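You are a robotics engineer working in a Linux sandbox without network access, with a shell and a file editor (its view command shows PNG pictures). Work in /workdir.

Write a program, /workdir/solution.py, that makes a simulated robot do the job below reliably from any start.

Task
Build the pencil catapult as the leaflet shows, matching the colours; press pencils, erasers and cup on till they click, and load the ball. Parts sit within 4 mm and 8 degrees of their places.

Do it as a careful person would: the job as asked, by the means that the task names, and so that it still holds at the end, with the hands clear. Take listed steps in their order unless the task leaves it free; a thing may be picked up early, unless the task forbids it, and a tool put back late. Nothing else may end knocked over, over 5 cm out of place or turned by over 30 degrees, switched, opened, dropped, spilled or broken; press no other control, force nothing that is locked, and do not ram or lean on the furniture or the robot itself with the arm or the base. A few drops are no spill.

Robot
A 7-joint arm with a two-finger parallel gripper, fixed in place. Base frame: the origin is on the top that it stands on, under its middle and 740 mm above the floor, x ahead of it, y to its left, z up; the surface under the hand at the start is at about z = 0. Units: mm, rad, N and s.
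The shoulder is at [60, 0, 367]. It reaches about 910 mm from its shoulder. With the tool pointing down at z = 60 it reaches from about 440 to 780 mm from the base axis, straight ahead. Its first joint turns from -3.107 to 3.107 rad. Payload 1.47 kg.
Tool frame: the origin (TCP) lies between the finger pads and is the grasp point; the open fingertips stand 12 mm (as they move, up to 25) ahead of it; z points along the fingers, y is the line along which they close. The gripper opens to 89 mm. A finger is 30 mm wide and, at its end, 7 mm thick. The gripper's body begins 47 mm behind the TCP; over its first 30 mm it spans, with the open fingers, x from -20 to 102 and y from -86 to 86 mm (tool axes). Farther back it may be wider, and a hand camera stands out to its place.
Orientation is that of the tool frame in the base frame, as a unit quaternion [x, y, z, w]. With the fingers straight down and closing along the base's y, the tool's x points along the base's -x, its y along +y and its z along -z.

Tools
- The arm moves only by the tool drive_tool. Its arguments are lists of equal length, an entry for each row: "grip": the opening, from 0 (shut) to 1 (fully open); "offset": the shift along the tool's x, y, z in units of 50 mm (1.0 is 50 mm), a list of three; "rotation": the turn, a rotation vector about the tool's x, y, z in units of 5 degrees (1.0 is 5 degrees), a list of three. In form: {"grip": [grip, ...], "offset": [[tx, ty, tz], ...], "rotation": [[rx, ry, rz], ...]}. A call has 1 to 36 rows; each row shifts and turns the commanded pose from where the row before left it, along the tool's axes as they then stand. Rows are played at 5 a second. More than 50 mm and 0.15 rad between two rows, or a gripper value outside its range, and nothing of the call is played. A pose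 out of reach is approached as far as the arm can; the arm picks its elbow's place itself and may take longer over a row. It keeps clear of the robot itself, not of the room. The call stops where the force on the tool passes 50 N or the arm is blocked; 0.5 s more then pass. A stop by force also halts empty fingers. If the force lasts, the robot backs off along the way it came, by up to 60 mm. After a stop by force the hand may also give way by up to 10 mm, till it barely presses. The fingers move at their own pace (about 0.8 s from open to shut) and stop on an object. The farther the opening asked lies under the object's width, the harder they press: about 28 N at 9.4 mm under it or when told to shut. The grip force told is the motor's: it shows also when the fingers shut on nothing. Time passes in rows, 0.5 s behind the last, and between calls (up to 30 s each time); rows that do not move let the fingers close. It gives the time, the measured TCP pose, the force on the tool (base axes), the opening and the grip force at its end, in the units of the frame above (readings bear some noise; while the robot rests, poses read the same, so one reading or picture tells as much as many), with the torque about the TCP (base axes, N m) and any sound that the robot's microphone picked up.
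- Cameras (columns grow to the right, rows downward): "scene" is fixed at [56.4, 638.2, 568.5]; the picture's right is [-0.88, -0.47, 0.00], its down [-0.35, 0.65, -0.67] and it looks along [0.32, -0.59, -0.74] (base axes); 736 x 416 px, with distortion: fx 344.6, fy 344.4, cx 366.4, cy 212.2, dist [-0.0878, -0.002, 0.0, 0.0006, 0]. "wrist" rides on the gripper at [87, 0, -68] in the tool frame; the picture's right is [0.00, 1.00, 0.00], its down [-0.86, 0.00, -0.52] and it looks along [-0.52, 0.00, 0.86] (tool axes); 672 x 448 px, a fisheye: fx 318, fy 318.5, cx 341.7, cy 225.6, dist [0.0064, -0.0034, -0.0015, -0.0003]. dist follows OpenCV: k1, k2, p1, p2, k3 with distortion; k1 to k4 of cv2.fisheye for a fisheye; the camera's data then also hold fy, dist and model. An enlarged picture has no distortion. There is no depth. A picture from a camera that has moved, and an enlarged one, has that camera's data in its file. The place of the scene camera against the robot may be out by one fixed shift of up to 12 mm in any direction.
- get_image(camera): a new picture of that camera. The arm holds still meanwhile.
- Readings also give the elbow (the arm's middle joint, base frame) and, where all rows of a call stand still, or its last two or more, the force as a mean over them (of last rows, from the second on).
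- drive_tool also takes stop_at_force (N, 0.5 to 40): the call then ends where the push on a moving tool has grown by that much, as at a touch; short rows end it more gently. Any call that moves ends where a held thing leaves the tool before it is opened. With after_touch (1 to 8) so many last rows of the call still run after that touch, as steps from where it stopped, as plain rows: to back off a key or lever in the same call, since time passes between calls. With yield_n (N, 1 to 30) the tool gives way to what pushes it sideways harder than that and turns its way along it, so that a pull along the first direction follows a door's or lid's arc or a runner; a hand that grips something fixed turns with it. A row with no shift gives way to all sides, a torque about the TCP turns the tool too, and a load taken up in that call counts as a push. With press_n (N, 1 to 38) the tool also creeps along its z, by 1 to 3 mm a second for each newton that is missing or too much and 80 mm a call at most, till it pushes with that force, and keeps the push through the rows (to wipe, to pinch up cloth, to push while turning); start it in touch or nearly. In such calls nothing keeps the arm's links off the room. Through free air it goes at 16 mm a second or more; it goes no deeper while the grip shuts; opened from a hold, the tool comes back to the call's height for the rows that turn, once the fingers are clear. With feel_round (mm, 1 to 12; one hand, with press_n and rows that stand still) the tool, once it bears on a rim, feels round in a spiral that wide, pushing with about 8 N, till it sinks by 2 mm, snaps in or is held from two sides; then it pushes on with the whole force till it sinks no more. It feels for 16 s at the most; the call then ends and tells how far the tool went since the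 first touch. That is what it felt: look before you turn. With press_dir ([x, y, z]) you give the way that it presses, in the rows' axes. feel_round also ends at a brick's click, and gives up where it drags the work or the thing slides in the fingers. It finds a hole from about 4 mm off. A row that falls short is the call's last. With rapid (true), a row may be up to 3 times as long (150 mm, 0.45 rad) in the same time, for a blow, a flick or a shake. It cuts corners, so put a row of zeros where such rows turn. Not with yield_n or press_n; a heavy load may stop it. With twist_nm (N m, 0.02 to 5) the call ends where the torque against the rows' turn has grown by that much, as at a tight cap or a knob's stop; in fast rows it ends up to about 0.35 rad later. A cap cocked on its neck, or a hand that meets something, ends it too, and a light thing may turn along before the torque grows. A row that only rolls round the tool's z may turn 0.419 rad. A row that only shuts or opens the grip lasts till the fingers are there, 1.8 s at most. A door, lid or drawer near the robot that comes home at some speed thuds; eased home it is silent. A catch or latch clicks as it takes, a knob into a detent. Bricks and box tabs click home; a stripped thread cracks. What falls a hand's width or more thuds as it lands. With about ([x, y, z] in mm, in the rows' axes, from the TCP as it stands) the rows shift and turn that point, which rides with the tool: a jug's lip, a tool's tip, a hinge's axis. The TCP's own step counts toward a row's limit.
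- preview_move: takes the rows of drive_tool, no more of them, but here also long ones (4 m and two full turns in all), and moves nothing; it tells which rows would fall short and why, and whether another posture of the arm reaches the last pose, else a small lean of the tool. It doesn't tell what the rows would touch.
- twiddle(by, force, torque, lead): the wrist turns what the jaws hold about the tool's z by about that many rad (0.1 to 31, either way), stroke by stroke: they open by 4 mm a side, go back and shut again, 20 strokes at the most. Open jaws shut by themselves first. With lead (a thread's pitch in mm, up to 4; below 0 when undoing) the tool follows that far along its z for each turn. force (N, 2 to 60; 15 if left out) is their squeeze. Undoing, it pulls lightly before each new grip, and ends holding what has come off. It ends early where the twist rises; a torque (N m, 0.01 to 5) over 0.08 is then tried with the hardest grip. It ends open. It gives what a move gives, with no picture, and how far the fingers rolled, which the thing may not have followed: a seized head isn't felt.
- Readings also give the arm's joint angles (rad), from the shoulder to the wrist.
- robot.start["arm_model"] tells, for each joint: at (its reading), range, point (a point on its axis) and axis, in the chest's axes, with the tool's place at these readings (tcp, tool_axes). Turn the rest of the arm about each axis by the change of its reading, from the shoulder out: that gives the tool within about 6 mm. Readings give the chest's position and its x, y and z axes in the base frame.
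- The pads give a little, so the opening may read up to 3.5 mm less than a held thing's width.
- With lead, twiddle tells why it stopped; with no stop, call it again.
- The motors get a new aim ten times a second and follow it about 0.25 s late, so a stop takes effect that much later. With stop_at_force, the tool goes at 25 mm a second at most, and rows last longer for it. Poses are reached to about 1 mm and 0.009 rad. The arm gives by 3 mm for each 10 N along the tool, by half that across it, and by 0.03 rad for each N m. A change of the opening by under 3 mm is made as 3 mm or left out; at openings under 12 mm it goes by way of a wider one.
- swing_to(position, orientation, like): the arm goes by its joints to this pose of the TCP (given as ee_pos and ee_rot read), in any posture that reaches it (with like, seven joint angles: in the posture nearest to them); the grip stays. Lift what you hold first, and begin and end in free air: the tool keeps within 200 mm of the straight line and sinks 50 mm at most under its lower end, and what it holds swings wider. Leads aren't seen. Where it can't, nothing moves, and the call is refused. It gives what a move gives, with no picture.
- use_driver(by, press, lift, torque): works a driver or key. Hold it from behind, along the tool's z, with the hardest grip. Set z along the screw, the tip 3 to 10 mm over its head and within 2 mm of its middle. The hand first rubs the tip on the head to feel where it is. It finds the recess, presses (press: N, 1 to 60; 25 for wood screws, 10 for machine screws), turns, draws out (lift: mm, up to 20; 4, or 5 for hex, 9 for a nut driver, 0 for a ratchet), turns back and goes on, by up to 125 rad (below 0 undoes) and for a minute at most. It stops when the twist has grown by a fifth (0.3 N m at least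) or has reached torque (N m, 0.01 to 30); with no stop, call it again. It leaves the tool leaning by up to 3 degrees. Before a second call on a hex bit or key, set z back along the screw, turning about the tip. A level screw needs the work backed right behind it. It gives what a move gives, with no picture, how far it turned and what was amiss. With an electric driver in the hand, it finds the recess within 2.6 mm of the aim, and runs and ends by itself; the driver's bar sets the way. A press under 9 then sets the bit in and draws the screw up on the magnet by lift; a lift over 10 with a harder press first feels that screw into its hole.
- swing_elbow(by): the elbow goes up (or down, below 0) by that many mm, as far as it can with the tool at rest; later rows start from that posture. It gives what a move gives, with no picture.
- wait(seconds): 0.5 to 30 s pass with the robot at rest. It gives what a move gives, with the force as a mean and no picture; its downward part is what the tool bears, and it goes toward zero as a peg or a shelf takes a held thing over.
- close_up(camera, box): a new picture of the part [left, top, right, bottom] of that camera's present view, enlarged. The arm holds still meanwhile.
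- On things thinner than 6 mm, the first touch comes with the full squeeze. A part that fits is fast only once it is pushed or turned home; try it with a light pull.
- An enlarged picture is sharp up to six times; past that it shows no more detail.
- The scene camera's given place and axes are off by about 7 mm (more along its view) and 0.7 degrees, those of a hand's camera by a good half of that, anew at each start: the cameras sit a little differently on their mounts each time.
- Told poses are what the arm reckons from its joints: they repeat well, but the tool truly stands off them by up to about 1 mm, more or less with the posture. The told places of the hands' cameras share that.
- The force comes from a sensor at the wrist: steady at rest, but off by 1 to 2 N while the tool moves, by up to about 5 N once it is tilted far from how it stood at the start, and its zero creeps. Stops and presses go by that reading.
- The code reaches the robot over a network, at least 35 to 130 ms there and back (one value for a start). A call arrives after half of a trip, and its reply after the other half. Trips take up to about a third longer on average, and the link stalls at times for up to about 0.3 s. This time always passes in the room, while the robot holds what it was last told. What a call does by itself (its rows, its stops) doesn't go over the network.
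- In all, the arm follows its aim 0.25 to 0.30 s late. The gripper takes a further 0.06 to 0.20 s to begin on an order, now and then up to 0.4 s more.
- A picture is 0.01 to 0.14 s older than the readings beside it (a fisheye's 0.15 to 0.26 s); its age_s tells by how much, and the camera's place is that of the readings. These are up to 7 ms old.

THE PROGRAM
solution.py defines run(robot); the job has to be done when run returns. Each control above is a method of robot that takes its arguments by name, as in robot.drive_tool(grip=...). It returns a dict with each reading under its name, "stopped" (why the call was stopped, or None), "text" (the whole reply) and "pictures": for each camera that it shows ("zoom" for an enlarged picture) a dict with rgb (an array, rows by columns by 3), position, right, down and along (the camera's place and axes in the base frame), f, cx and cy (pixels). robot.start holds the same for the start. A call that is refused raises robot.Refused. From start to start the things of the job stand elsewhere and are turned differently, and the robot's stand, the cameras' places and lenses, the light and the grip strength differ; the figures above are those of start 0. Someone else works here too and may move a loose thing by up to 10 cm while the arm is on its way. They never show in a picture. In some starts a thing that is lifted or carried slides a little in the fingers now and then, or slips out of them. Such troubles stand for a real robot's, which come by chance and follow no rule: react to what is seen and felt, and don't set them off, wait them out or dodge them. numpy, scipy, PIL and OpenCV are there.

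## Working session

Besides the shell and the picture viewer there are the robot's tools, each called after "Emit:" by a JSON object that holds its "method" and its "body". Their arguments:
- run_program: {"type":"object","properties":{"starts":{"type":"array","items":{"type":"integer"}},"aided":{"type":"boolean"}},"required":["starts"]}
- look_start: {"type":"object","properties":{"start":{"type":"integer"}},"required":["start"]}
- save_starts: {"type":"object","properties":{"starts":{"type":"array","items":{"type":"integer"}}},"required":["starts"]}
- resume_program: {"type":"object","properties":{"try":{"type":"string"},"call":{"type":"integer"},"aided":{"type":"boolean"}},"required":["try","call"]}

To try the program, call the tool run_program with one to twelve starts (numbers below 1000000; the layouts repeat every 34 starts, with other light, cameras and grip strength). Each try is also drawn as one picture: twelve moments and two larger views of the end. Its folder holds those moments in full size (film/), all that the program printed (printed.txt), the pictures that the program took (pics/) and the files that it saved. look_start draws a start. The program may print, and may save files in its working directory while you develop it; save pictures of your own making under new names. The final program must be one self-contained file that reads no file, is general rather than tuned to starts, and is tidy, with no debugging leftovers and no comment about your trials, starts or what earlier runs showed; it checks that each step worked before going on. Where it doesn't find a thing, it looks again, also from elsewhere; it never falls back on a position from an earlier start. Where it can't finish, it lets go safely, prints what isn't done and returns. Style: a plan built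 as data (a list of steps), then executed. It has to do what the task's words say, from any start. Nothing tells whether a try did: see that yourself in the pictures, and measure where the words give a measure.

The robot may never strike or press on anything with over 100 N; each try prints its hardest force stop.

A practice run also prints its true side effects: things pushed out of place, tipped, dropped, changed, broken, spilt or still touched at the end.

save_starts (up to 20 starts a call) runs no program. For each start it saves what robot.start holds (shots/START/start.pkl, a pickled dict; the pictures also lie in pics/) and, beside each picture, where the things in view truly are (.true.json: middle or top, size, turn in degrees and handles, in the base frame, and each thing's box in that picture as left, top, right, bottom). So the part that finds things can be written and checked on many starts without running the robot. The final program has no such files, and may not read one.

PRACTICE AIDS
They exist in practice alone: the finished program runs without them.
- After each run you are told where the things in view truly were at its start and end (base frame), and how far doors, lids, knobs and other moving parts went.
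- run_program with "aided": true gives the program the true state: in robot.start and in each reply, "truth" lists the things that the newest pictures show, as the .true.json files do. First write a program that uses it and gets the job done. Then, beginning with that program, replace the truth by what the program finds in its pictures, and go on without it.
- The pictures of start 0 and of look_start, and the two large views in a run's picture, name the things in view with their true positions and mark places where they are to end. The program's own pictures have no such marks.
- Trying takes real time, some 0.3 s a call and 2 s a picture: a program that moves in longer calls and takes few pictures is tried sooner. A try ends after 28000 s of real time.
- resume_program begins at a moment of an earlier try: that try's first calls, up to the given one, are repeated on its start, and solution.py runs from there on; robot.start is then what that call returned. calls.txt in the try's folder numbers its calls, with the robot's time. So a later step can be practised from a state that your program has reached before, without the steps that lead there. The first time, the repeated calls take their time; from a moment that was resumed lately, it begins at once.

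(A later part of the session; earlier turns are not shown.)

```bash
cd /workdir && cat src/38_search.py src/40_arm.py src/50_plan.py
```

```text
class Volume:
    """Cells over the table, with the share of the views in which each shows each colour."""
    CELL = 3

    def __init__(self, views, solids, low, high):
        self.low = np.array(low, float)
        self.size = ((high - self.low) // self.CELL + 1).astype(int)
        self.strides = np.array([1, self.size[0], self.size[0] * self.size[1]])
        self.cells = np.indices(self.size[::-1]).reshape(3, -1)[::-1].T
        self.points = (self.low + self.cells * self.CELL).astype(np.float32)
        self.votes = {colour: np.zeros(len(self.cells), np.float32) for colour in COLOURS}
        seen, obstacles = np.full(len(self.cells), 2e-6, np.float32), Obstacles(solids)
        for view in views:
            distance = norm(self.points - view.eye)
            some = np.flatnonzero(distance < 560)
            pixels = view.project(self.points[some])
            inside = view.contains(pixels)
            some, (x, y) = some[inside], np.rint(pixels[inside]).astype(int).T
            visible = distance[some] < self.depths(view, obstacles)[y // 4, x // 4] + 1
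            some, x, y = some[visible], x[visible], y[visible]
            weight = distance[some] ** -2
            seen[some] += weight
            tone = tones(view.rgb * view.arm.gains).astype(np.float32)
            for colour, ranges in COLOURS.items():
                low, high = np.transpose(ranges) + np.outer([-1, 1], [0.03, 0.04, 0.1])
                self.votes[colour][some] += weight * (cv2.inRange(tone, low, high)[y, x] > 0)
        for votes in self.votes.values():
            votes /= seen

    @staticmethod
    def depths(view, obstacles):
        """For every fourth pixel, the distance to the first known thing; 0 on the fingers."""
        rows, columns = np.mgrid[1.5:view.rgb.shape[0]:4, 1.5:view.rgb.shape[1]:4]
        ends = view.eye + 600 * view.rays(np.c_[columns.ravel(), rows.ravel()])
        depths = 600 * obstacles.free_share(view.eye, ends) * ~view.screened(ends, None)
        return cv2.erode(depths.reshape(rows.shape), np.ones((2, 2)))

    @staticmethod
    @functools.cache
    def template(shape):
        """Points about the shape's middle that should show a colour, or not: (points, colour, weight)."""
        lattice = np.random.default_rng(0).uniform(shape.corners.min(0) - 8, shape.corners.max(0) + 8, (20000, 3))
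        depth = Obstacles(shape.solids).distances(lattice).min(0)
        groups, inside = [(lattice[(depth > 4) & (depth < 8)][:50], shape.colour, -0.7)], depth < -1.3
        holes = [rim for rim in shape.rims if rim[3] < 0 and not shape.round]
        for x, y, *_ in holes:
            inside &= norm(lattice[:, :2] - (x, y)) > 9
        for colour in {colour for _, colour in shape.hulls}:
            within = [((lattice > c.min(0)) & (lattice < c.max(0))).all(1) for c, own in shape.hulls if own == colour]
            groups.append((lattice[inside & np.any(within, 0)][:40], colour, 1 if colour == shape.colour else 0.3))
        for x, y, z, *_ in holes:
            groups += [(circle(2.5, z, 5, x, y), 'hole', 0.3), (circle(9, z, 8, x, y), 'hole', -0.3)]
        return [(points - shape.middle, colour, weight) for points, colour, weight in groups]

    @staticmethod
    def attitudes(shape):
        """The ways in which a shape can stand, lie or lean."""
        if shape is BALL:
            return [np.eye(3)]
        if not shape.round:
            return [turn(UP, yaw) @ turn(EX, roll) for yaw in range(0, 360 // shape.spins, 12)
                    for roll in (0, 90, 180, 270)[:4 - 2 * shape.reversible]]
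        leans = [turn(UP, yaw) @ turn(EY, lean) for yaw in range(0, 360, 15)
                 for lean in (90, 68, 40, 112, 140)[:5 - 2 * shape.reversible]]
        return [np.eye(3), turn(EY, 180)][:2 - shape.reversible] + leans

    def match(self, shape, cells, axes):
        return sum(weight * self.votes[colour].take(
            cells[:, None] + np.rint(points @ axes.T / self.CELL).astype(int) @ self.strides, mode='clip').mean(1)
            for points, colour, weight in self.template(shape))

    def score(self, shape, pose):
        cell = np.rint((apply(pose, shape.middle) - self.low) / self.CELL).astype(int) @ self.strides
        return self.match(shape, np.array([cell]), pose[:3, :3])[0]

    def guesses(self, shape, solids, count):
        """The poses at which a shape fits the colours best, away from the known solids."""
        votes = self.votes[shape.colour]
        seeds = np.flatnonzero((votes > 0.45) & (self.cells.sum(1) % 2 == 0))
        if len(seeds) > 6000:
            seeds = seeds[(self.cells[seeds, 0] % 2 == 0) & (self.points[seeds, 2] < 42)]
        if not len(seeds):
            return []
        obstacles = Obstacles(solids)
        seeds = seeds[obstacles.distances(self.points[seeds]).min(0) > 2]
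        floors = floor_height(self.points[seeds])
        rise = np.where(obstacles.distances(self.points[seeds]).min(0) < self.points[seeds, 2] - floors - 1, 99, 4)
        found = []
        for axes in self.attitudes(shape):
            bottoms = self.points[seeds, 2] + ((shape.corners - shape.middle) @ axes[2]).min()
            some = seeds[(bottoms > -3) & (bottoms - floors > -3 - 20 * (0.1 < abs(axes[2, 2]) < 0.9)) & (bottoms - floors < rise)]
            score = self.match(shape, some, axes)
            found += [(score[k], self.points[some[k]], axes) for k in np.argsort(-score)[:60] if score[k] > 0.2]
        chosen = []
        for _, place, axes in sorted(found, key=lambda option: -option[0]):
            near = [other for at, other in chosen if norm(at - place) < 16]
            main = 2 if shape.round else 0
            if len(near) < 3 and all(angle(other[:, main], axes[:, main]) > 35
                                     or angle(other[:, 2], axes[:, 2]) > 35 for other in near):
                chosen.append((place, axes))
            if len(chosen) == count:
                break
        return [frame(place - axes @ shape.middle, axes) for place, axes in chosen]


class Arm:
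    """Drives the robot in the kit's frame, and holds the calibration."""

    def __init__(self, robot):
        self.robot, self.model = robot, Kinematics(robot.start)
        self.kit = np.eye(4)
        self.camera_error = np.eye(4)
        self.gains = np.ones(3)
        self.grip = robot.start['opening']
        self.load = None
        self.clicks = 0
        self.read(robot.start)
        self.aim = self.told
        self.lens = robot.start['pictures']['wrist']
        self.mount = inverse(self.told) @ camera_pose(self.lens)

    def read(self, reply):
        self.reply = reply
        self.told = frame(reply['ee_pos'], Rotation.from_quat(reply['ee_rot']).as_matrix())
        self.joints, self.opening = np.array(reply['joint angles']), reply['opening']
        self.force = np.array(reply['contact_force']) @ self.kit[:3, :3]
        self.clicks += any('click' in line for line in reply['text'].lower().splitlines())
        return reply['stopped']

    @property
    def pose(self):
        return inverse(self.kit) @ self.told

    def rows(self, goal, step):
        """Rows from the commanded pose straight to a goal in the base frame."""
        way, spin = goal[:3, 3] - self.aim[:3, 3], rotvec(self.aim[:3, :3].T @ goal[:3, :3])
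        count = int(min(32, max(1, np.ceil(norm(way) / step), np.ceil(norm(spin) / 0.12))))
        axes = [self.aim[:3, :3] @ Rotation.from_rotvec(spin * k / count).as_matrix() for k in range(count)]
        return dict(offset=[(way @ a / count / 50).tolist() for a in axes],
                    rotation=[(np.degrees(spin) / count / 5).tolist()] * count,
                    grip=[self.grip / FULL_OPENING] * count)

    def drive(self, rows, rest=0, **guards):
        for name, still in (('offset', [0, 0, 0]), ('rotation', [0, 0, 0]), ('grip', self.grip / FULL_OPENING)):
            rows[name] = rows.get(name, []) + [still] * rest
        return self.read(self.robot.drive_tool(**rows, **guards))

    def line(self, goal, step=40, rest=0, **guards):
        """Moves straight to a pose; gives the reason if the move was stopped."""
        goal = self.kit @ goal
        stopped = self.drive(self.rows(goal, step), rest, **guards)
        self.aim = self.told if stopped or norm(goal[:3, 3] - self.told[:3, 3]) > 12 else goal
        return stopped

    def reaches(self, goal):
        return 'fall short' not in self.robot.preview_move(**self.rows(self.kit @ goal, 40))['text']

    def swing(self, joints, goal=None):
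        goal = self.model.forward(joints)[0][0] if goal is None else self.kit @ goal
        try:
            reply = self.robot.swing_to(position=goal[:3, 3].tolist(), like=joints.tolist(),
                                        orientation=Rotation.from_matrix(goal[:3, :3]).as_quat().tolist())
        except self.robot.Refused as refusal:
            raise Trouble(f'the arm cannot swing there: {refusal}') from None
        stopped = self.read(reply)
        self.aim = self.told if stopped or norm(goal[:3, 3] - self.told[:3, 3]) > 3 else goal
        return stopped

        self.grip = float(np.clip(opening, 0, FULL_OPENING))
        self.drive({}, rest=1)

    def pause(self, seconds=0.5):
        self.read(self.robot.wait(seconds=seconds))

    def picture(self):
        return View(self.robot.get_image(camera='wrist')['pictures']['wrist'], self)

    def close_up(self, points):
        """An enlarged picture around some points."""
        wide = View(self.lens, self, self.told @ self.mount)
        pixels = wide.project(points)
        size = np.array(wide.rgb.shape[1::-1])
        half = np.clip(np.ptp(pixels, axis=0).max() / 2 + 14, 56, 190)
        middle = np.clip((pixels.min(0) + pixels.max(0)) / 2, half, size - half)
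        reply = self.robot.close_up(camera='wrist', box=[int(v) for v in (*(middle - half), *(middle + half))])
        return View(reply['pictures']['zoom'], self)


class Space:
    """Judges postures and finds ways through the free space among given solids."""

    def __init__(self, arm, solids):
        self.arm, self.model = arm, arm.model
        self.to_kit = inverse(arm.kit)
        stand = [s.moved(self.to_kit) for s in STAND]
        self.solids = Obstacles(list(solids) + stand)
        self.for_elbow = Obstacles(list(solids) + stand[:2] + stand[5:])

    def hand_gap(self, pose, opening):
        return Hand.clearance(self.solids, pose, opening)

    def arm_gap(self, joints):
        balls, radii = apply(self.to_kit, self.model.links(joints)), self.model.LINK_RADII
        return min(self.for_elbow.clearance(balls[:4], radii[:4], 40), self.solids.clearance(balls[4:], radii[4:], 40))

    def postures(self, poses):
        """For each pose, the distinct postures that reach it with the arm clear."""
        found = []
        for options in self.model.postures([self.arm.kit @ p for p in poses]):
            distinct = [q for k, q in enumerate(options) if all(abs(q - r).max() > 0.3 for r in options[:k])]
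            found.append([q for q in distinct if self.arm_gap(q) > 4])
        return found

    def follow(self, pose, joints):
        """The posture that a straight move from a near posture ends in, or None."""
        (found,), (good,) = self.model.solve((self.arm.kit @ pose)[None], [joints], 0, 14)
        return found if good and abs(found - joints).max() < 1.3 else None

    def is_free(self, start, end):
        """Whether the swing between two postures keeps its distance, more so in its middle."""
        arm = self.arm
        shares = np.linspace(0, 1, 4 + int(abs(end - start).max() / 0.07))[1:-1]
        path = start + shares[:, None] * (end - start)
        poses = self.to_kit @ self.model.forward(np.vstack([start, path, end]))[0]
        places = poses[:, :3, 3]
        straight = places[0] + shares[:, None] * (places[-1] - places[0])
        if norm(places[1:-1] - straight).max() > 170 or places[:, 2].min() < places[[0, -1], 2].min() - 40:
            return False
        for joints, pose in zip(path, poses[1:-1]):
            need = min(14, 2 + 0.3 * norm(places[[0, -1]] - pose[:3, 3]).min())
            if self.arm_gap(joints) < need or self.hand_gap(pose, arm.opening) < need:
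                return False
            if arm.load is not None and self.solids.clearance(apply(pose, arm.load)) < need:
                return False
        return True

    def raised(self, joints, by):
        pose = self.to_kit @ self.model.forward(joints)[0][0]
        inward = unit((self.to_kit[:3, 3] - pose[:3, 3]) * [1, 1, 0])
        for shift in (by * UP, by * (UP + 0.5 * inward)):
            found = self.follow(shifted(pose, shift), joints)
            if found is not None and self.is_free(joints, found):
                return found
        return None

    def route(self, goal):
        """Postures to swing through to a goal posture: direct, else over the top, else by the middle."""
        start = self.arm.joints
        if self.is_free(start, goal):
            return [goal]
        ups, downs = ([q] + [r for r in (self.raised(q, by) for by in (60, 120, 190)) if r is not None]
                      for q in (start, goal))
        pairs = sorted(itertools.product(range(len(ups)), range(len(downs))), key=sum)

        def through(i, middle, j):
            return [ups[i]] * (i > 0) + middle + [downs[j]] * (j > 0) + [goal]

        for i, j in pairs[1:]:
            if self.is_free(ups[i], downs[j]):
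                return through(i, [], j)
        for bend in ((0, 2.1, 1.0), (-0.3, 2.3, 0.6)):
            middle = (start + goal) / 2
            middle[[1, 3, 5]], middle[2] = bend, 0
            i = next((i for i, q in enumerate(ups) if self.is_free(q, middle)), None)
            j = next((j for j, q in enumerate(downs) if self.is_free(middle, q)), None)
            if i is not None and j is not None:
                return through(i, [middle], j)
        return None

    def travel(self, pose, joints):
        route = self.route(joints)
        if route is None:
            raise Trouble('no free way to the next pose')
        for stop in route:
            stopped = self.arm.swing(stop, pose if stop is joints else None)
            if stopped:
                raise Trouble(f'the swing was stopped: {stopped}')

    def look_at(self, points, distance, dislike):
        """Brings the camera to where it sees the points, at the least of dislike(tool axes, line of sight)."""
        arm, points = self.arm, np.atleast_2d(points)
        options = []
        for yaw, tilt in itertools.product(range(0, 360, 20), (-25, -12, 0, 15, 30, 45, 60)):
            axes = pointing_down(yaw, tilt)
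            sight = axes @ arm.mount[:3, :3] @ unit([0, -0.1, 1])
            eye = points.mean(0) - sight * distance
            unseen = self.solids.hides(eye, points).mean()
            options.append((frame(eye - axes @ arm.mount[:3, 3], axes), dislike(axes, sight) + 8 * unseen))
        ranked = [(cost + self.model.strain(q) + 0.4 * abs(q - arm.joints).max(), pose, q)
                  for (pose, cost), postures in zip(options, self.postures([p for p, _ in options])) for q in postures]
        ranked.sort(key=lambda option: option[0])
        for _, pose, joints in itertools.islice((r for r in ranked if self.hand_gap(r[1], arm.opening) > 12), 8):
            try:
                self.travel(pose, joints)
            except Trouble:
                continue
            arm.pause()
            return
        raise Trouble('no place to look from')


def find_kit(arm):
    """Places the kit's frame roughly, from the start's pictures or else by looking round from high up."""
    pictures = arm.robot.start['pictures']

    def views():
        yield View(pictures['wrist'], arm)
        yield View(pictures['scene'], arm, on_hand=False)
        x, y, z = arm.pose[:3, 3]
        arm.line(shifted(arm.pose, max(0, 370 - z) * UP))
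        space, first = Space(arm, FLOORS[:1]), np.degrees(np.arctan2(y, x))
        for bearing in sorted(range(-150, 151, 30), key=lambda b: abs(b - first / 2)):
            pose = frame(turn(UP, bearing) @ [430, 0, 380], pointing_down(bearing + 135, 15))
            for joints in space.postures([pose])[0][:1]:
                arm.swing(joints, pose)
                arm.pause()
                yield arm.picture()

    for view in views():
        kit = spot_sockets(view)
        if kit is not None:
            arm.kit = kit
            return
    raise Trouble('the kit is nowhere in sight')


# ------------------------------------------------------------------------------ planning the grips

class Holds:
    """The ways in which the hand can hold a shape: tool poses in its frame, with widths and costs."""

    def __init__(self, shape):
        self.shape, found = shape, []
        for (rank, grip), tilt in itertools.product(enumerate(shape.grips), range(-180, 180, 15)):
            found += [(pose, grip.width, cost + 2 * rank, rank * 1000 + tilt) for pose, cost in self.along(grip, tilt)]
        self.poses, self.widths, self.costs, self.attitudes = map(np.array, zip(*found))

    @staticmethod
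    def along(grip, tilt):
        axes, tip, (first, last) = pointing_down(0, tilt), fingertip(grip.width), grip.span
        line = axes[2]
        across = np.cross(EY, line) * (-1 if line[0] > 0 else 1)
        deepest = PAD_HALF_WIDTH * abs(across[0]) + tip * across[2]
        for reach in grip.reaches:
            if reach is not None and tilt % 180 == 0:
                continue
            offset = (tip - 14) * across[2] if reach is None else deepest - reach
            chord = across * offset + np.arange(-60, 60, 0.25)[:, None] * line
            chord = chord[(abs(chord[:, 0]) <= PAD_HALF_WIDTH) & (abs(chord[:, 2] - tip + 20) <= 20)]
            for start in np.arange(first - 32, last, 4):
                low, high = max(first, start), min(last, start + len(chord) / 4)
                if high - low >= 9:
                    cost = (max(0, min(24, last - first) - (high - low)) / 7 + abs(low + high - first - last) / 40
                            + max(0, min(7, grip.reaches[0] or 7) - (reach or 7)) / 3)
                    yield grip.pose @ frame(axes @ (start * line - chord[0]), axes), cost

    @functools.cache
    def fits(self, index):
        """Whether the part keeps clear of the rest of the hand."""
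        return Hand.clearance(Obstacles(self.shape.solids), self.poses[index], self.widths[index] + 8) > 0.5


holds_of = functools.cache(Holds)


@dataclass
class Stop:
    """Where the hand grips or lets go, the pose above from which it comes, and the opening that it has room for."""
    part: np.ndarray
    tool: np.ndarray
    above: np.ndarray
    joints: np.ndarray
    opening: float
    cost: float


class End:
    """One end of a transfer: what it costs to have the part at each of some poses with each hold."""

    def __init__(self, space, holds, parts, costs, lean_cost, clear_height, gaps):
        self.space, self.holds, self.parts = space, holds, np.array(parts)
        self.clear_height, self.gaps, self.stops, self.postures = clear_height, gaps, {}, {}
        self.tools = self.parts[None] @ holds.poses[:, None]
        lean = np.degrees(np.arccos(np.clip(-self.tools[..., 2, 2], -1, 1)))
        self.costs = np.where(lean < 93, costs + lean_cost * (lean / 45) ** 2, np.inf)
        for width in np.unique(holds.widths):
            i, k = np.nonzero(np.isfinite(self.costs) & (holds.widths == width)[:, None])
            side = (width + gaps[-1]) / 2 + 7
            probes = np.vstack([slab((-15, 15), (-side, side), [fingertip(width)]), [(103, 0, -60), (-59, 0, -84)]])
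            points = probes @ self.tools[i, k, :3, :3].transpose(0, 2, 1) + self.tools[i, k, None, :3, 3]
            blocked = (space.solids.nearest(points.reshape(-1, 3)) < 0.8).reshape(-1, len(probes)).any(1)
            self.costs[i[blocked], k[blocked]] = np.inf

    def weigh_postures(self, usable):
        """Finds the arm's postures for each attitude of the tool that is still in the running."""
        self.costs[~usable] = np.inf
        pairs = {(self.holds.attitudes[i], k): i for i, k in zip(*np.nonzero(np.isfinite(self.costs)))}
        found = self.space.model.postures([self.space.arm.kit @ self.tools[i, k] for (_, k), i in pairs.items()])
        for (attitude, k), postures in zip(pairs, found):
            self.postures[attitude, k] = postures
            self.costs[self.holds.attitudes == attitude, k] += min(map(self.space.model.strain, postures), default=np.inf)

    def stop(self, i, k, near):
        """Checks one hold at one pose in full, with its way in; gives a Stop or None."""
        if (i, k) not in self.stops:
            self.stops[i, k] = self.examine(i, k, near)
            self.costs[i, k] += self.stops[i, k].cost if self.stops[i, k] else np.inf
        return self.stops[i, k]

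    def examine(self, i, k, near):
        space, tool, width = self.space, self.tools[i, k], self.holds.widths[i]
        corners = apply(self.parts[k], self.holds.shape.corners)
        lowest = apply(tool, slab((-15, 15), (-20, 20), [25]))[:, 2].min()
        rise = max(self.clear_height - corners[:, 2].min(), corners[:, 2].max() + 16 - lowest, 30)
        if space.hand_gap(tool, width) < 0.9:
            return None
        for gap, way in itertools.product(self.gaps, (UP, -tool[:3, 2])):
            if way[2] < 0.5 or way is not UP and self.clear_height > 60:
                continue
            path = [shifted(tool, way / way[2] * height) for height in np.linspace(0, rise, int(rise / 12) + 2)]
            room = min(space.hand_gap(pose, width + gap) for pose in path[:1])
            if room < 0.9 or any(space.hand_gap(pose, width + gap) < 1.5 for pose in path[1:]):
                continue
            options = sorted(self.postures[self.holds.attitudes[i], k],
                             key=lambda q: space.model.strain(q) + 0.2 * abs(q - near).max())
            for seed in options:
                low = space.follow(tool, seed)
                high = None if low is None else space.follow(path[-1], low)
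                if high is not None and min(space.arm_gap(low), space.arm_gap(high)) > 4:
                    cost = (0.15 * max(0, 4 - room) + 0.1 * (self.gaps[0] - gap) + 0.8 * (way is not UP)
                            + 0.5 * space.model.strain(high) + 0.1 * abs(high - near).max())
                    return Stop(self.parts[k], tool, path[-1], high, width + gap, cost)
        return None


def plan_transfer(space, thing, goals, clear_height, lean_cost):
    """The cheapest way to take a thing to one of some (pose, cost): the hold's width and the two Stops, or None."""
    shape, holds = thing.shape, holds_of(thing.shape)
    picks = End(space, holds, shape.variants(thing.pose), 0, 1, 58, (15, 8))
    poses, costs = zip(*[(variant, cost) for pose, cost in goals for variant in shape.variants(pose)])
    places = End(space, holds, poses, np.array(costs), lean_cost, clear_height, (8,))
    usable = np.isfinite(picks.costs.min(1) + places.costs.min(1))
    if not usable.any():
        return None
    picks.weigh_postures(usable)
    places.weigh_postures(np.isfinite(picks.costs.min(1)))
    best, least = None, np.inf
    for _ in range(1500):
        totals = holds.costs + picks.costs.min(1) + places.costs.min(1)
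        i = totals.argmin()
        if totals[i] >= least - 0.25:
            break
        if not holds.fits(i):
            picks.costs[i] = np.inf
            continue
        j, k = picks.costs[i].argmin(), places.costs[i].argmin()
        pick = picks.stop(i, j, space.arm.joints)
        place = pick and places.stop(i, k, pick.joints)
        if place and holds.costs[i] + picks.costs[i, j] + places.costs[i, k] < least:
            best, least = (holds.widths[i], pick, place), holds.costs[i] + picks.costs[i, j] + places.costs[i, k]
    return best
```

```bash
cd /workdir && cat src/55_scene.py src/60_build.py dev/common.py dev/main.py dev/offline.py dev/plantest.py dev/survey.py tmp/why.py
```

```text
# ----------------------------------------------------------------------- keeping track of the parts

KIT_CONTENTS = [*PENCIL.values(), THROWER, KEEPER, KEEPER, BLOCK, BLOCK, CUP, *ERASER.values(), *[TUBE] * 4, BALL]
# Where the tray's own holders and rests would carry a part: first guesses, to be borne out by the pictures.
CRADLES = {**{PENCIL[colour]: [frame((x, y, TRAY_TOP))] for colour, (x, y) in HOLDERS.items()},
           KEEPER: [frame((-50, y, 19), turn(UP, 90)) for y in (-205, 205)],
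           THROWER: [frame((-116.7, -20, 27.5), turn(UP, 90))]}
WORK_AREA = np.array([(-290, -420, 2), (200, 480, 62)])
# Each look: the spot on the table, the camera's distance, and how the line of sight leans along x and y.
SURVEY = [((-150, 0), 280, (-0.3, 0)), ((-120, -250), 290, (-0.4, 0)), ((-20, -290), 290, (0, -0.15)),
          ((90, -270), 290, (0.35, -0.35)), ((80, 300), 300, (0.4, 0.4)), ((-20, 310), 300, (0, 0.2)),
          ((-140, 270), 290, (-0.4, 0.2))]


class Scene:
    """Knows where the parts are, and looks for them."""

    def __init__(self, arm):
        self.arm = arm
        self.things = [Thing(shape) for shape in KIT_CONTENTS]

    def solids(self, *but):
        return FLOORS + FIXTURES + ROOM + [s for thing in self.things if thing not in but for s in thing.solids]

    def space(self, *but):
        return Space(self.arm, self.solids(*but))

    def screens(self, *but):
        return self.space(*but).solids

    def missing(self):
        return [thing for thing in self.things if thing.pose is None]

    def look(self, target, distance, dislike):
        """A picture of a spot, with the hand well above anything that may lie about unseen."""
        unseen = [box(*WORK_AREA.T[:2], (0, 48))] + [rod(x, y, 6, (0, 116)) for x, y in HOLDERS.values()]
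        Space(self.arm, self.solids() + unseen).look_at(target, distance, dislike)
        return self.arm.picture()

    def tour(self, looks, twist=0):
        views = []
        for (x, y), distance, lean in looks:
            wanted = (*lean, -1) + turn(UP, twist) @ EX * 0.4 * bool(twist)
            try:
                views.append(self.look(np.array([x, y, 52.]), distance - 40, lambda _, sight: angle(sight, wanted) / 10))
            except Trouble:
                continue
        return views

    def set_up(self):
        """Calibrates on the sockets, seen from four sides, and maps all the parts."""
        arm, views, used = self.arm, [], []
        for steepness in (10, 32, 32, 32):
            def dislike(axes, sight):
                return (abs(angle(sight, -UP) - steepness) / 10
                        + sum(3 * np.exp(-(angle(axes[:, 0], other) / 60) ** 2) for other in used))
            views.append(self.look(np.array([0, -25, 52.]), 205, dislike))
            used.append(arm.pose[:3, 0])
            if len(views) == 1:
                calibrate(arm, views)
        calibrate(arm, views, with_fingers=True)
        bare, colours = slab((-45, -12, 12, 45), (-95, -25, 35), [BASE_TOP]), []
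        for view in views:
            pixels = view.project(bare)
            colours += list(sample(view.rgb, pixels[None])[0][view.contains(pixels) & ~view.screened(bare, self.screens())])
        arm.gains = (146, 148, 122) / np.median(colours, 0)
        views += self.tour(SURVEY)
        self.search(views, *WORK_AREA)
        if self.missing():
            self.search(views + self.tour(SURVEY, 90), *WORK_AREA)

    def search(self, views, low, high):
        """Looks in the views, within a box, for the parts whose places are not known."""
        for thing in self.missing():
            for pose in CRADLES.get(thing.shape, ()):
                if all(norm(other.pose[:3, 3] - pose[:3, 3]) > 5 for other in self.things if other.pose is not None):
                    fit = fit_shape(thing.shape, pose, views, self.screens(), (4, 2, 1), (3, 3, 1, 2, 2, 3), resting=True)
                    if fit.support > 0.6 and fit.count > 40 and thing.pose is None:
                        thing.pose = fit.pose
        if not views or not self.missing():
            return
        volume = Volume(views, self.screens().solids, low, high)
        for shape in dict.fromkeys(thing.shape for thing in self.missing()):
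            wanted, screens = [thing for thing in self.missing() if thing.shape is shape], self.screens()
            fits = [fit_shape(shape, pose, views, screens, (7, 4, 2, 1.2), (6, 6, 4, 15, 15, 15), resting=True)
                    for pose in volume.guesses(shape, screens.solids, 3 * len(wanted) + 6)]
            rated = [(fit.support + 0.5 * volume.score(shape, fit.pose), fit) for fit in fits
                     if fit.support > 0.55 and fit.count > 30]
            for rating, fit in sorted(rated, key=lambda pair: -pair[0]):
                overlap = (self.screens().nearest(apply(fit.pose, shape.skin)) < -2).mean()
                if wanted and rating > 0.95 and overlap < 0.1:
                    wanted.pop().pose = fit.pose

    def find(self, thing):
        """Looks for a lost thing: around its last place, then everywhere, then from other sides."""
        if thing.last_place is not None:
            x, y, _ = thing.last_place
            views = self.tour([((x, y), 270, (0.3 * a, 0.3 * b)) for a, b, _ in circle(1, 0, 3)])
            self.search(views, (x - 160, y - 160, 2), (x + 160, y + 160, 130))
        for twist in (0, 210):
            if thing.pose is None:
                self.search(self.tour(SURVEY + [((0, 0), 280, (0.3, 0))], twist), *WORK_AREA)
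        if thing.pose is None:
            raise Trouble(f'the {thing.shape.name} is nowhere in sight')

    def check(self, view, *but):
        """Notes which of the loose things near the camera are no longer where they were."""
        for thing in self.things:
            if thing.pose is not None and not thing.fitted and thing not in but and norm(thing.place - view.eye) < 330:
                fit = fit_shape(thing.shape, thing.pose, [view], self.screens(thing), (2.5, 1.2), (1, 1, 1, 2, 2, 2))
                if fit.count >= 20 and fit.support < 0.25:
                    thing.lose()

    def measure(self, thing, views):
        """Refits a loose thing in close views, either way round."""
        shape, screens = thing.shape, self.screens(thing)
        turns = [np.eye(3)] + [turn(EX, 180)] * (shape in (CUP, BLOCK, *ERASER.values()))
        fits = [fit_shape(shape, thing.pose @ shape.about_middle(axes), views, screens, (5, 2.5, 1.2, 0.8),
                          (4, 4, 3, 8, 8, 8), resting=True) for axes in turns]
        best = max(fits, key=lambda fit: fit.support + 0.01 * (fit is fits[0]))
        if best.support < 0.55 or best.worst < 0.35:
            thing.lose()
            raise Trouble(f'the {shape.name} is not where it was')
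        thing.pose = frame(best.pose[:3, 3]) if shape is BALL else best.pose
        return best


# ---------------------------------------------------------------------------------------- the plan

@dataclass(eq=False)
class Step:
    """One part of one of the leaflet's steps: where it ends, the height at which it meets the work, how it goes on."""
    number: int
    shape: Shape
    where: str
    goal: np.ndarray
    mouth: float
    join: str
    thing: Thing = None

    def __str__(self):
        return f'step {self.number}: {self.shape.name} {self.where}'


ALONG = turn(UP, 90)
PENCIL_FOOT, PENCIL_TIP, BLOCK_FOOT, AXLE, KEEPER_FOOT, ERASER_FOOT = 14, 118, 63.6, 75.8, 81.1, 89.1
CUP_SEAT = apply(frame((0, -25, AXLE), ALONG), ARM_PEG)
PAIRS = {'on blue and green': 36, 'on yellow and red': -36}
PLAN = (
    [Step(2, PENCIL[colour], 'in its socket', frame((x, y, PENCIL_FOOT)), BASE_TOP, 'press')
     for colour, (x, y) in SOCKETS.items()]
    + [Step(3, TUBE, f'on the {colour} pencil', frame((x, y, BASE_TOP)), PENCIL_TIP, 'slide')
       for colour, (x, y) in SOCKETS.items()]
    + [Step(4, BLOCK, pair, frame((x, -25, BLOCK_FOOT), ALONG), PENCIL_TIP, 'slide') for pair, x in PAIRS.items()]
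    + [Step(5, THROWER, 'in the notches', frame((0, -25, AXLE), ALONG), PENCIL_TIP, 'slide')]
    + [Step(6, KEEPER, pair, frame((x, -25, KEEPER_FOOT), ALONG), PENCIL_TIP, 'slide') for pair, x in PAIRS.items()]
    + [Step(7, ERASER[colour], 'on its pencil', frame((x, y, ERASER_FOOT)), PENCIL_TIP, 'press')
       for colour, (x, y) in SOCKETS.items()]
    + [Step(8, CUP, "on the arm's peg", frame(CUP_SEAT), CUP_SEAT[2] + 7, 'press'),
       Step(9, BALL, 'in the cup', frame(CUP_SEAT + 18.3 * UP), CUP_SEAT[2] + 20, 'lay')])


# ------------------------------------------------------------------------------------ doing the work

def least_change(shape, old, new):
    """The motion that takes a shape from one pose to another, leaving out any turn that does not show."""
    if not shape.round:
        return new @ inverse(old)
    axes = np.eye(3) if shape is BALL else swing_onto(old[:3, 2], new[:3, 2])
    return frame(apply(new, shape.middle) - axes @ apply(old, shape.middle), axes)


class Builder:
    """Carries out the steps."""

    def __init__(self, arm, scene):
        self.arm, self.scene = arm, scene
        self.thing = self.held = self.width = None

    def open_to(self, opening):
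        if abs(self.arm.grip - opening) > 1:
            self.arm.set_grip(opening)

    def look_down_at(self, thing, stop):
        """Two close views of a thing, the second from where the hand starts down to it."""
        arm, space, views = self.arm, self.scene.space(), []
        for side, up in ((60, 35), (-60, 35), (40, 15), (-40, 15), (0, 0)):
            aside = shifted(stop.above, side * unit(stop.above[:3, 1] * [1, 1, 0]) + up * UP)
            joints = space.follow(aside, stop.joints)
            if joints is not None and (not side or space.hand_gap(aside, stop.opening) > 8 and space.arm_gap(joints) > 8
                                       and space.is_free(joints, stop.joints)):
                break
        space.travel(aside, joints)
        self.open_to(stop.opening)
        arm.pause()
        views.append(arm.close_up(apply(thing.pose, thing.shape.corners)))
        if arm.line(stop.above, rest=2):
            raise Trouble('the hand met something')
        self.scene.check(arm.picture(), thing)
        return views + [arm.close_up(apply(thing.pose, thing.shape.corners))]

    def pick_up(self, thing, goals, clear_height, lean_cost):
        """Takes a thing in a hold that also serves to put it at one of the goals; gives the Stop there."""
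        arm, scene, shape = self.arm, self.scene, thing.shape
        for _ in range(4):
            plan = plan_transfer(scene.space(thing), thing, goals, clear_height, lean_cost)
            if plan is None:
                return None
            width, pick, place = plan
            before, known = thing.pose, len(scene.missing())
            scene.measure(thing, self.look_down_at(thing, pick))
            if len(scene.missing()) > known:
                raise Trouble('something has been moved')
            change = least_change(shape, before, thing.pose)
            tool = change @ pick.tool
            if (norm(tool[:3, 3] - pick.tool[:3, 3]) < 5 and norm(rotvec(change[:3, :3])) < 0.12
                    and scene.space(thing).hand_gap(tool, pick.opening) > 0.2):
                break
        else:
            raise Trouble(f'the {shape.name} cannot be measured')
        above = shifted(tool, pick.above[:3, 3] - pick.tool[:3, 3])
        if arm.line(above) or arm.line(tool, stop_at_force=6):
            arm.line(above)
            raise Trouble(f'the fingers met something beside the {shape.name}')
        off = inverse(arm.pose) @ tool
        arm.set_grip(width - 10)
        if not width - 5 < arm.opening < width + 2.5:
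            arm.set_grip(pick.opening)
            arm.line(above)
            raise Trouble(f'the {shape.name} was not gripped')
        self.thing, self.width = thing, width
        self.held = frame(off[:3, 3] * [1, 0, 1]) @ inverse(pick.tool) @ pick.part
        arm.load = apply(self.held, shape.skin)
        thing.lose()
        if arm.line(shifted(tool, unit(above[:3, 3] - tool[:3, 3]) * 22), stop_at_force=20) or arm.line(above):
            raise Trouble(f'the {shape.name} did not come up')
        return place

    def feel_hold(self):
        if self.arm.opening < self.width - 6:
            raise Trouble(f'the {self.thing.shape.name} slipped out of the fingers')

    def measure_hold(self):
        """Measures how the thing sits in the fingers."""
        arm, shape = self.arm, self.thing.shape
        self.feel_hold()
        pose, screens = arm.pose @ self.held, self.scene.screens()
        view = arm.close_up(apply(pose, shape.corners))
        pivot = arm.pose @ frame((0, 0, 14))
        fit = fit_shape(shape, pose, [view], screens, (2, 1.2, 0.8), (0.6, 0.3, 0.6, 0.5, 1.5, 0.5), pivot)
        loose = fit_shape(shape, pose, [view], screens, (8, 5, 3, 1.5, 0.8), (4, 0.3, 4, 0.5, 10, 0.5), pivot)
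        if loose.support > fit.support + 0.08:
            fit = loose
        self.held = inverse(arm.pose) @ fit.pose

    def tool_for(self, part):
        """The tool's pose that brings the held thing to a pose."""
        return least_change(self.thing.shape, self.arm.pose @ self.held, part) @ self.arm.pose

    def hover(self, tool, height):
        """Comes down to a height over a pose; gives the pose to aim at, trimmed by the error that the arm shows."""
        arm = self.arm
        if arm.line(shifted(tool, (height + 8) * UP)) or arm.line(shifted(tool, height * UP), stop_at_force=6):
            raise Trouble('the part met something on its way in')
        return shifted(tool, (tool[:3, 3] - arm.pose[:3, 3]) * [1, 1, 0])

    def slide(self, step, tool, height):
        arm = self.arm
        aim = self.hover(tool, height)
        arm.line(shifted(aim, -2 * UP), stop_at_force=7)
        if arm.pose[2, 3] - tool[2, 3] > 2:
            raise Trouble(f'the {step.shape.name} jammed')

    def press(self, step, tool, height):
        arm, clicks = self.arm, self.arm.clicks
        aim = self.hover(tool, height)
        for depth in np.arange(height - 2, -12, -2.):
            arm.line(shifted(aim, depth * UP), rest=2)
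            if arm.force[2] > 32:
                break
        arm.line(shifted(arm.pose, 0 * UP))

    def lay(self, step, tool, height):
        self.hover(tool, 0)

    def let_go(self, stop):
        arm = self.arm
        self.thing.pose = arm.pose @ self.held
        arm.set_grip(stop.opening)
        self.thing = arm.load = None
        arm.line(shifted(arm.pose, (stop.above[2, 3] - arm.pose[2, 3]) * UP), step=20, rest=1)

    def inspect(self, step):
        shape, thing = step.shape, step.thing
        view = self.arm.close_up(apply(step.goal, shape.corners))
        fit = fit_shape(shape, step.goal, [view], self.scene.screens(thing), (6, 3, 1.5, 0.8), (0.6, 0.6, 6, 1, 1, 1))
        thing.pose, thing.fitted = fit.pose, True

    def install(self, step):
        scene, arm = self.scene, self.arm
        loose = [thing for thing in scene.things if thing.shape is step.shape and not thing.fitted]
        for thing in loose:
            if thing.pose is None:
                scene.find(thing)
        thing = min(loose, key=lambda thing: norm(thing.place - step.goal[:3, 3]))
        goals = [(shifted(step.goal, drop * UP), drop / 5) for drop in ((7, 10, 14) if step.join == 'lay' else (0,))]
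        stop = self.pick_up(thing, goals, step.mouth + 24, 1.5 if step.join == 'press' else 1)
        if stop is None:
            raise Trouble(f'no hold serves for the {step.shape.name}')
        scene.space().travel(stop.above, stop.joints)
        arm.pause()
        self.measure_hold()
        bottom = apply(stop.part, step.shape.corners)[:, 2].min()
        getattr(self, step.join)(step, self.tool_for(stop.part), step.mouth + 3 - bottom)
        self.let_go(stop)
        step.thing = thing
        self.inspect(step)



# ---- development only
import pickle, time, traceback
LOG = open('log.txt', 'w')
def log(*a):
    print(*a, file=LOG, flush=True)
np.set_printoptions(precision=2, suppress=True, linewidth=200)
RECORD = []
_view_init = View.__init__
def _vi(self, picture, arm, told=None, on_hand=True):
    _view_init(self, picture, arm, told, on_hand)
    self.raw = picture
    if told is None:
        self.number = len(RECORD)
        RECORD.append(dict(picture=picture, tool=arm.told, opening=arm.opening, on_hand=on_hand, clock=arm.reply['clock']))
View.__init__ = _vi
_swing = Arm.swing
def _sw(self, joints, goal=None):
    try:
        s = _swing(self, joints, goal)
    except Trouble as e:
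        log('   swing refused', joints, e); raise
    log(f"   swing t={self.reply['clock']} {self.pose[:3,3]} q={self.joints} dq={abs(self.joints-joints).max():.2f} err={norm(self.aim[:3,3]-self.told[:3,3]):.1f} op={self.opening} {s or ''}")
    return s
Arm.swing = _sw
_drive = Arm.drive
def _dr(self, rows, rest=0, **g):
    s = _drive(self, rows, rest, **g)
    extra = [l for l in self.reply['text'].splitlines() if l.split(':')[0] not in ('clock','ee_pos','ee_rot','contact_force','torque','opening','gripper_force','joint angles','elbow','chest position','chest axes',"joints allow a turn about the tool's z of")]
    log(f"   drive t={self.reply['clock']} n={len(rows['grip'])} {g or ''} {self.pose[:3,3]} F={self.force} op={self.opening} g={self.reply['gripper_force']} {extra or ''}")
    return s
Arm.drive = _dr
import sys, base64, zlib
class Counted:
    def __init__(self, robot, n=0): self._r=robot; self.n=n; self.start=robot.start; self.Refused=robot.Refused
    def __getattr__(self, name):
        f=getattr(self._r,name)
        def g(**k):
            self.n+=1; r=f(**k)
            if 'truth' in r: self.truth=r['truth']
            return r
        return g
FITS=[]
_fit=fit_shape
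def fit_shape(shape,pose,views,screens,spans,freedom,pivot=None,resting=False):
    f=_fit(shape,pose,views,screens,spans,freedom,pivot,resting); who=sys._getframe(1).f_code.co_name
    if who=='<listcomp>': who=sys._getframe(2).f_code.co_name
    if who not in ('search','check') or (who=='check' and f.count>=20 and f.support<0.4):
        P=frame(apply(pose,shape.middle)) if pivot is None else pivot; d=inverse(P)@least_change(shape,pose,f.pose)@P
        log(f"  fit#{len(FITS)} {who} {shape.name} v{[v.number for v in views]} sup={f.support:.2f}/{f.worst:.2f} n={f.count} d={d[:3,3]} {np.degrees(rotvec(d[:3,:3]))} at {f.pose[:3,3]}")
        FITS.append(dict(who=who,shape=shape.name,start=pose,pose=f.pose,views=[v.number for v in views],screens=screens and [(s.pose,s.half,s.rounding) for s in screens.solids],spans=spans,freedom=freedom,pivot=pivot,resting=resting))
    return f
_plan=plan_transfer
def plan_transfer(space,thing,goals,*a):
    t=time.time(); p=_plan(space,thing,goals,*a)
    if p: h=inverse(p[1].tool)@p[1].part; log(f"  plan {thing.shape.name} at {thing.place} axis {thing.pose[:3,2]} w={p[0]} op={p[1].opening} pick z{p[1].tool[:3,2]} x{p[1].tool[:3,0]} place z{p[2].tool[:3,2]} x{p[2].tool[:3,0]} held {h[:3,3]} {time.time()-t:.1f}s")
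    else: log(f"  plan {thing.shape.name} at {thing.place} axis {thing.pose[:3,2]} NONE {time.time()-t:.1f}s")
    return p
_tinit=Trouble.__init__
def _ti(self,*a): _tinit(self,*a); log('  TROUBLE',*a)
Trouble.__init__=_ti
def checkpoint(robot,arm,scene,k):
    st=dict(n=robot.n,k=k,arm={a:b for a,b in arm.__dict__.items() if a not in ('robot','model','lens','reply')},lens={**arm.lens,'rgb':arm.lens['rgb']*0},start={a:b for a,b in START.items() if a not in('pictures','truth')},
        things=[(t.pose,t.last_place,t.fitted) for t in scene.things],steps=[s.thing and scene.things.index(s.thing) for s in PLAN])
    open(f'ck{k}.txt','w').write(base64.b64encode(zlib.compress(pickle.dumps(st))).decode()); log(f'== checkpoint {k} call {robot.n} t={arm.reply["clock"]}')
def save(arm,scene):
    for r in RECORD:
        if isinstance(r['picture']['rgb'],np.ndarray) and r['picture']['rgb'].ndim==3: r['picture']={**r['picture'],'rgb':cv2.imencode('.jpg',r['picture']['rgb'],[1,96,cv2.IMWRITE_JPEG_SAMPLING_FACTOR,cv2.IMWRITE_JPEG_SAMPLING_FACTOR_444])[1]}
    pickle.dump(dict(views=RECORD,kit=arm.kit,error=arm.camera_error,gains=arm.gains,mount=arm.mount,start=START,things=[t.pose for t in scene.things],fits=FITS),open('rec.pkl','wb'))
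def boot(robot):
    global START
    if 'RESUME' in globals():
        st=pickle.loads(zlib.decompress(base64.b64decode(RESUME))); now=robot.start; robot=Counted(robot,st['n'])
        START=robot.start={**st['start'],'pictures':{'wrist':st['lens']}}; arm=Arm(robot); arm.__dict__.update(st['arm']); scene=Scene(arm)
        for t,s in zip(scene.things,st['things']): t.pose,t.last_place,t.fitted=s
        for s,i in zip(PLAN,st['steps']): s.thing=None if i is None else scene.things[i]
        return robot,arm,scene,st['k']
    robot=Counted(robot); START=robot.start; arm=Arm(robot); find_kit(arm); scene=Scene(arm); scene.set_up()
    log('kit',arm.kit[:3,3],arm.camera_error[:3,3],arm.gains,'missing',[t.shape.name for t in scene.missing()])
    return robot,arm,scene,0
def run(robot):
    robot,arm,scene,k0=boot(robot); b=Builder(arm,scene); t0=time.time()
    try:
        for k in range(k0,globals().get('UNTIL',len(PLAN))):
            arm.pause(); checkpoint(robot,arm,scene,k); log('##',PLAN[k]); b.install(PLAN[k])
        arm.pause(); checkpoint(robot,arm,scene,k+1)
    except Exception:
        log(traceback.format_exc()); print(traceback.format_exc()[-300:])
    log('real',time.time()-t0); save(arm,scene)
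import os,pickle,glob,sys
_d=os.getcwd(); os.chdir('/tmp')
for f in sorted(glob.glob('/workdir/src/*.py')): exec(compile(open(f).read(),f,'exec'))
os.chdir(_d)
np.set_printoptions(precision=2, suppress=True, linewidth=200)
class FakeRobot: pass
def load(path):
    d=pickle.load(open(path if path.endswith('.pkl') else path+'/rec.pkl','rb')); r=FakeRobot(); r.start=d['start']; arm=Arm(r)
    arm.kit=d['kit']; arm.camera_error=d['error']; arm.gains=d.get('gains',arm.gains); views=[]
    for v in d['views']:
        if v['picture']['rgb'].ndim<3: v['picture']['rgb']=cv2.imdecode(v['picture']['rgb'],1)
        arm.told=v['tool']; arm.opening=v['opening']; w=View(v['picture'],arm,on_hand=v['on_hand']); w.raw=v['picture']; w.clock=v['clock']; views.append(w)
    return arm,views,d
def bright(v,S=1):
    im=(255*np.clip(v.raw['rgb'][:,:,::-1]/220.,0,1)**0.75).astype(np.uint8)
    return np.ascontiguousarray(cv2.resize(im,None,fx=S,fy=S,interpolation=cv2.INTER_CUBIC) if S!=1 else im)
def dots(im,uv,col,S=1,r=1):
    for u in np.atleast_2d(uv): cv2.circle(im,tuple(int(x) for x in np.clip((u*S+(S-1)/2)*16,-1e6,1e6)),int(r*16),col,-1,cv2.LINE_AA,4)
def tile(ims,cols,out='/workdir/tmp/m.png'):
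    H=max(i.shape[0] for i in ims);W=max(i.shape[1] for i in ims); ims=[np.pad(i,((0,H-i.shape[0]),(0,W-i.shape[1]),(0,0))) for i in ims]
    while len(ims)%cols: ims.append(ims[0]*0)
    cv2.imwrite(out,np.vstack([np.hstack(ims[k:k+cols]) for k in range(0,len(ims),cols)]))

def overlay(v,shape,pose,screens=None,size=400,margin=None):
    pts,nor,*rng=outline(shape,pose,v,screens); im=bright(v)
    uv=v.project(apply(pose,pts)) if len(pts) else np.zeros((0,2))
    c=v.project(apply(pose,shape.corners)); mid=(c.min(0)+c.max(0))/2; half=min(np.ptp(c,axis=0).max()*0.62+(margin or 0),340)
    S=size/(2*half); M=np.array([[S,0,size/2-mid[0]*S],[0,S,size/2-mid[1]*S]])
    im=cv2.warpAffine(im,M,(size,size),flags=cv2.INTER_CUBIC)
    if len(pts):
        sc=v.mm_per_pixel(apply(pose,shape.middle)); off,s=edge_scores(v,uv,nor,*rng,1/sc); good=(s*(abs(off*sc)<0.45+0.7*sc)).max(1)
        for p,n,g in zip(uv*S+M[:,2],nor,good):
            dots(im,p,(0,255,0) if g>0.35 else (0,255,255) if g>0.15 else (0,0,255),r=1.2)
    return im
exec(open('/workdir/dev/offline.py').read())
import time
def test(run,only=None):
    arm,views,d=load(run); arm.told=d['views'][-1]['tool']; scene=Scene(arm)
    for t,p in zip(scene.things,d['things']): t.pose=p if p is None or t.shape is not BALL else frame(p[:3,3])
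    out=[]
    for step in PLAN:
        loose=[t for t in scene.things if t.shape is step.shape and not t.fitted and t.pose is not None]
        if not loose: out.append(f'{step.shape.name} MISSING'); continue
        thing=min(loose,key=lambda t: norm(t.place-step.goal[:3,3]))
        if only is None or step.number in only:
            goals=[(shifted(step.goal,drop*UP),drop/5) for drop in ((7,10,14) if step.join=='lay' else (0,))]
            t=time.time(); p=plan_transfer(scene.space(thing),thing,goals,step.mouth+24,1.5 if step.join=='press' else 1)
            if p: out.append(f"{step.shape.name[:1]}{step.shape.name.split()[-1][:3]} {angle(p[1].tool[:3,2],-UP):.0f}/{angle(p[2].tool[:3,2],-UP):.0f} {time.time()-t:.1f}s"); arm.joints=p[2].joints
            else: out.append(f"\n   **{step.shape.name} NONE at {thing.place.round()} base {apply(arm.kit,thing.place).round()} axis {thing.pose[:3,2].round(2)} {time.time()-t:.1f}s\n")
        thing.pose,thing.fitted=step.goal,True
    print(run.split('/')[-1],' | '.join(out),flush=True)
if __name__=='__main__':
    for r in sys.argv[1:]: test(r)
def run(robot):
    arm = Arm(robot); t0=time.time()
    find_kit(arm); scene = Scene(arm)
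    try:
        scene.set_up()
    except Exception:
        log(traceback.format_exc())
    log('time', time.time()-t0, arm.reply['clock'], arm.kit[:3,3], arm.camera_error[:3,3], np.degrees(rotvec(arm.camera_error[:3,:3])), arm.gains)
    for t in scene.things: log('thing', t.shape.name, t.place, None if t.pose is None else t.pose[:3, 2 if t.shape.round else 0])
    print('missing', [t.shape.name for t in scene.missing()])
    pickle.dump(dict(views=RECORD, kit=arm.kit, error=arm.camera_error, gains=arm.gains, start=robot.start, things=[t.pose for t in scene.things]), open('rec.pkl','wb'))
__name__='x'
exec(open('/workdir/dev/plantest.py').read())
import collections
ENDS=[]
_i=End.__init__
def i2(self,*a): _i(self,*a); ENDS.append(self); self.c0=self.costs.copy()
End.__init__=i2
_p=plan_transfer
def plan_transfer(space,thing,*a):
    ENDS.clear(); p=_p(space,thing,*a)
    if p is None:
        print(thing.shape.name,thing.place)
        for n,e in zip(('pick','place'),ENDS):
            H=e.holds; f0=np.isfinite(e.c0.min(1)); f1=np.isfinite(e.costs.min(1))
            print(' ',n,'prefilter',sorted(set(H.attitudes[f0].tolist())),'ik',sorted({int(a) for (a,k),v in e.postures.items() if v}),'tried',dict(collections.Counter((int(H.attitudes[i]),bool(s)) for (i,k),s in e.stops.items())),'left',f1.sum())
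    return p
test(sys.argv[1],eval(sys.argv[2]))
```

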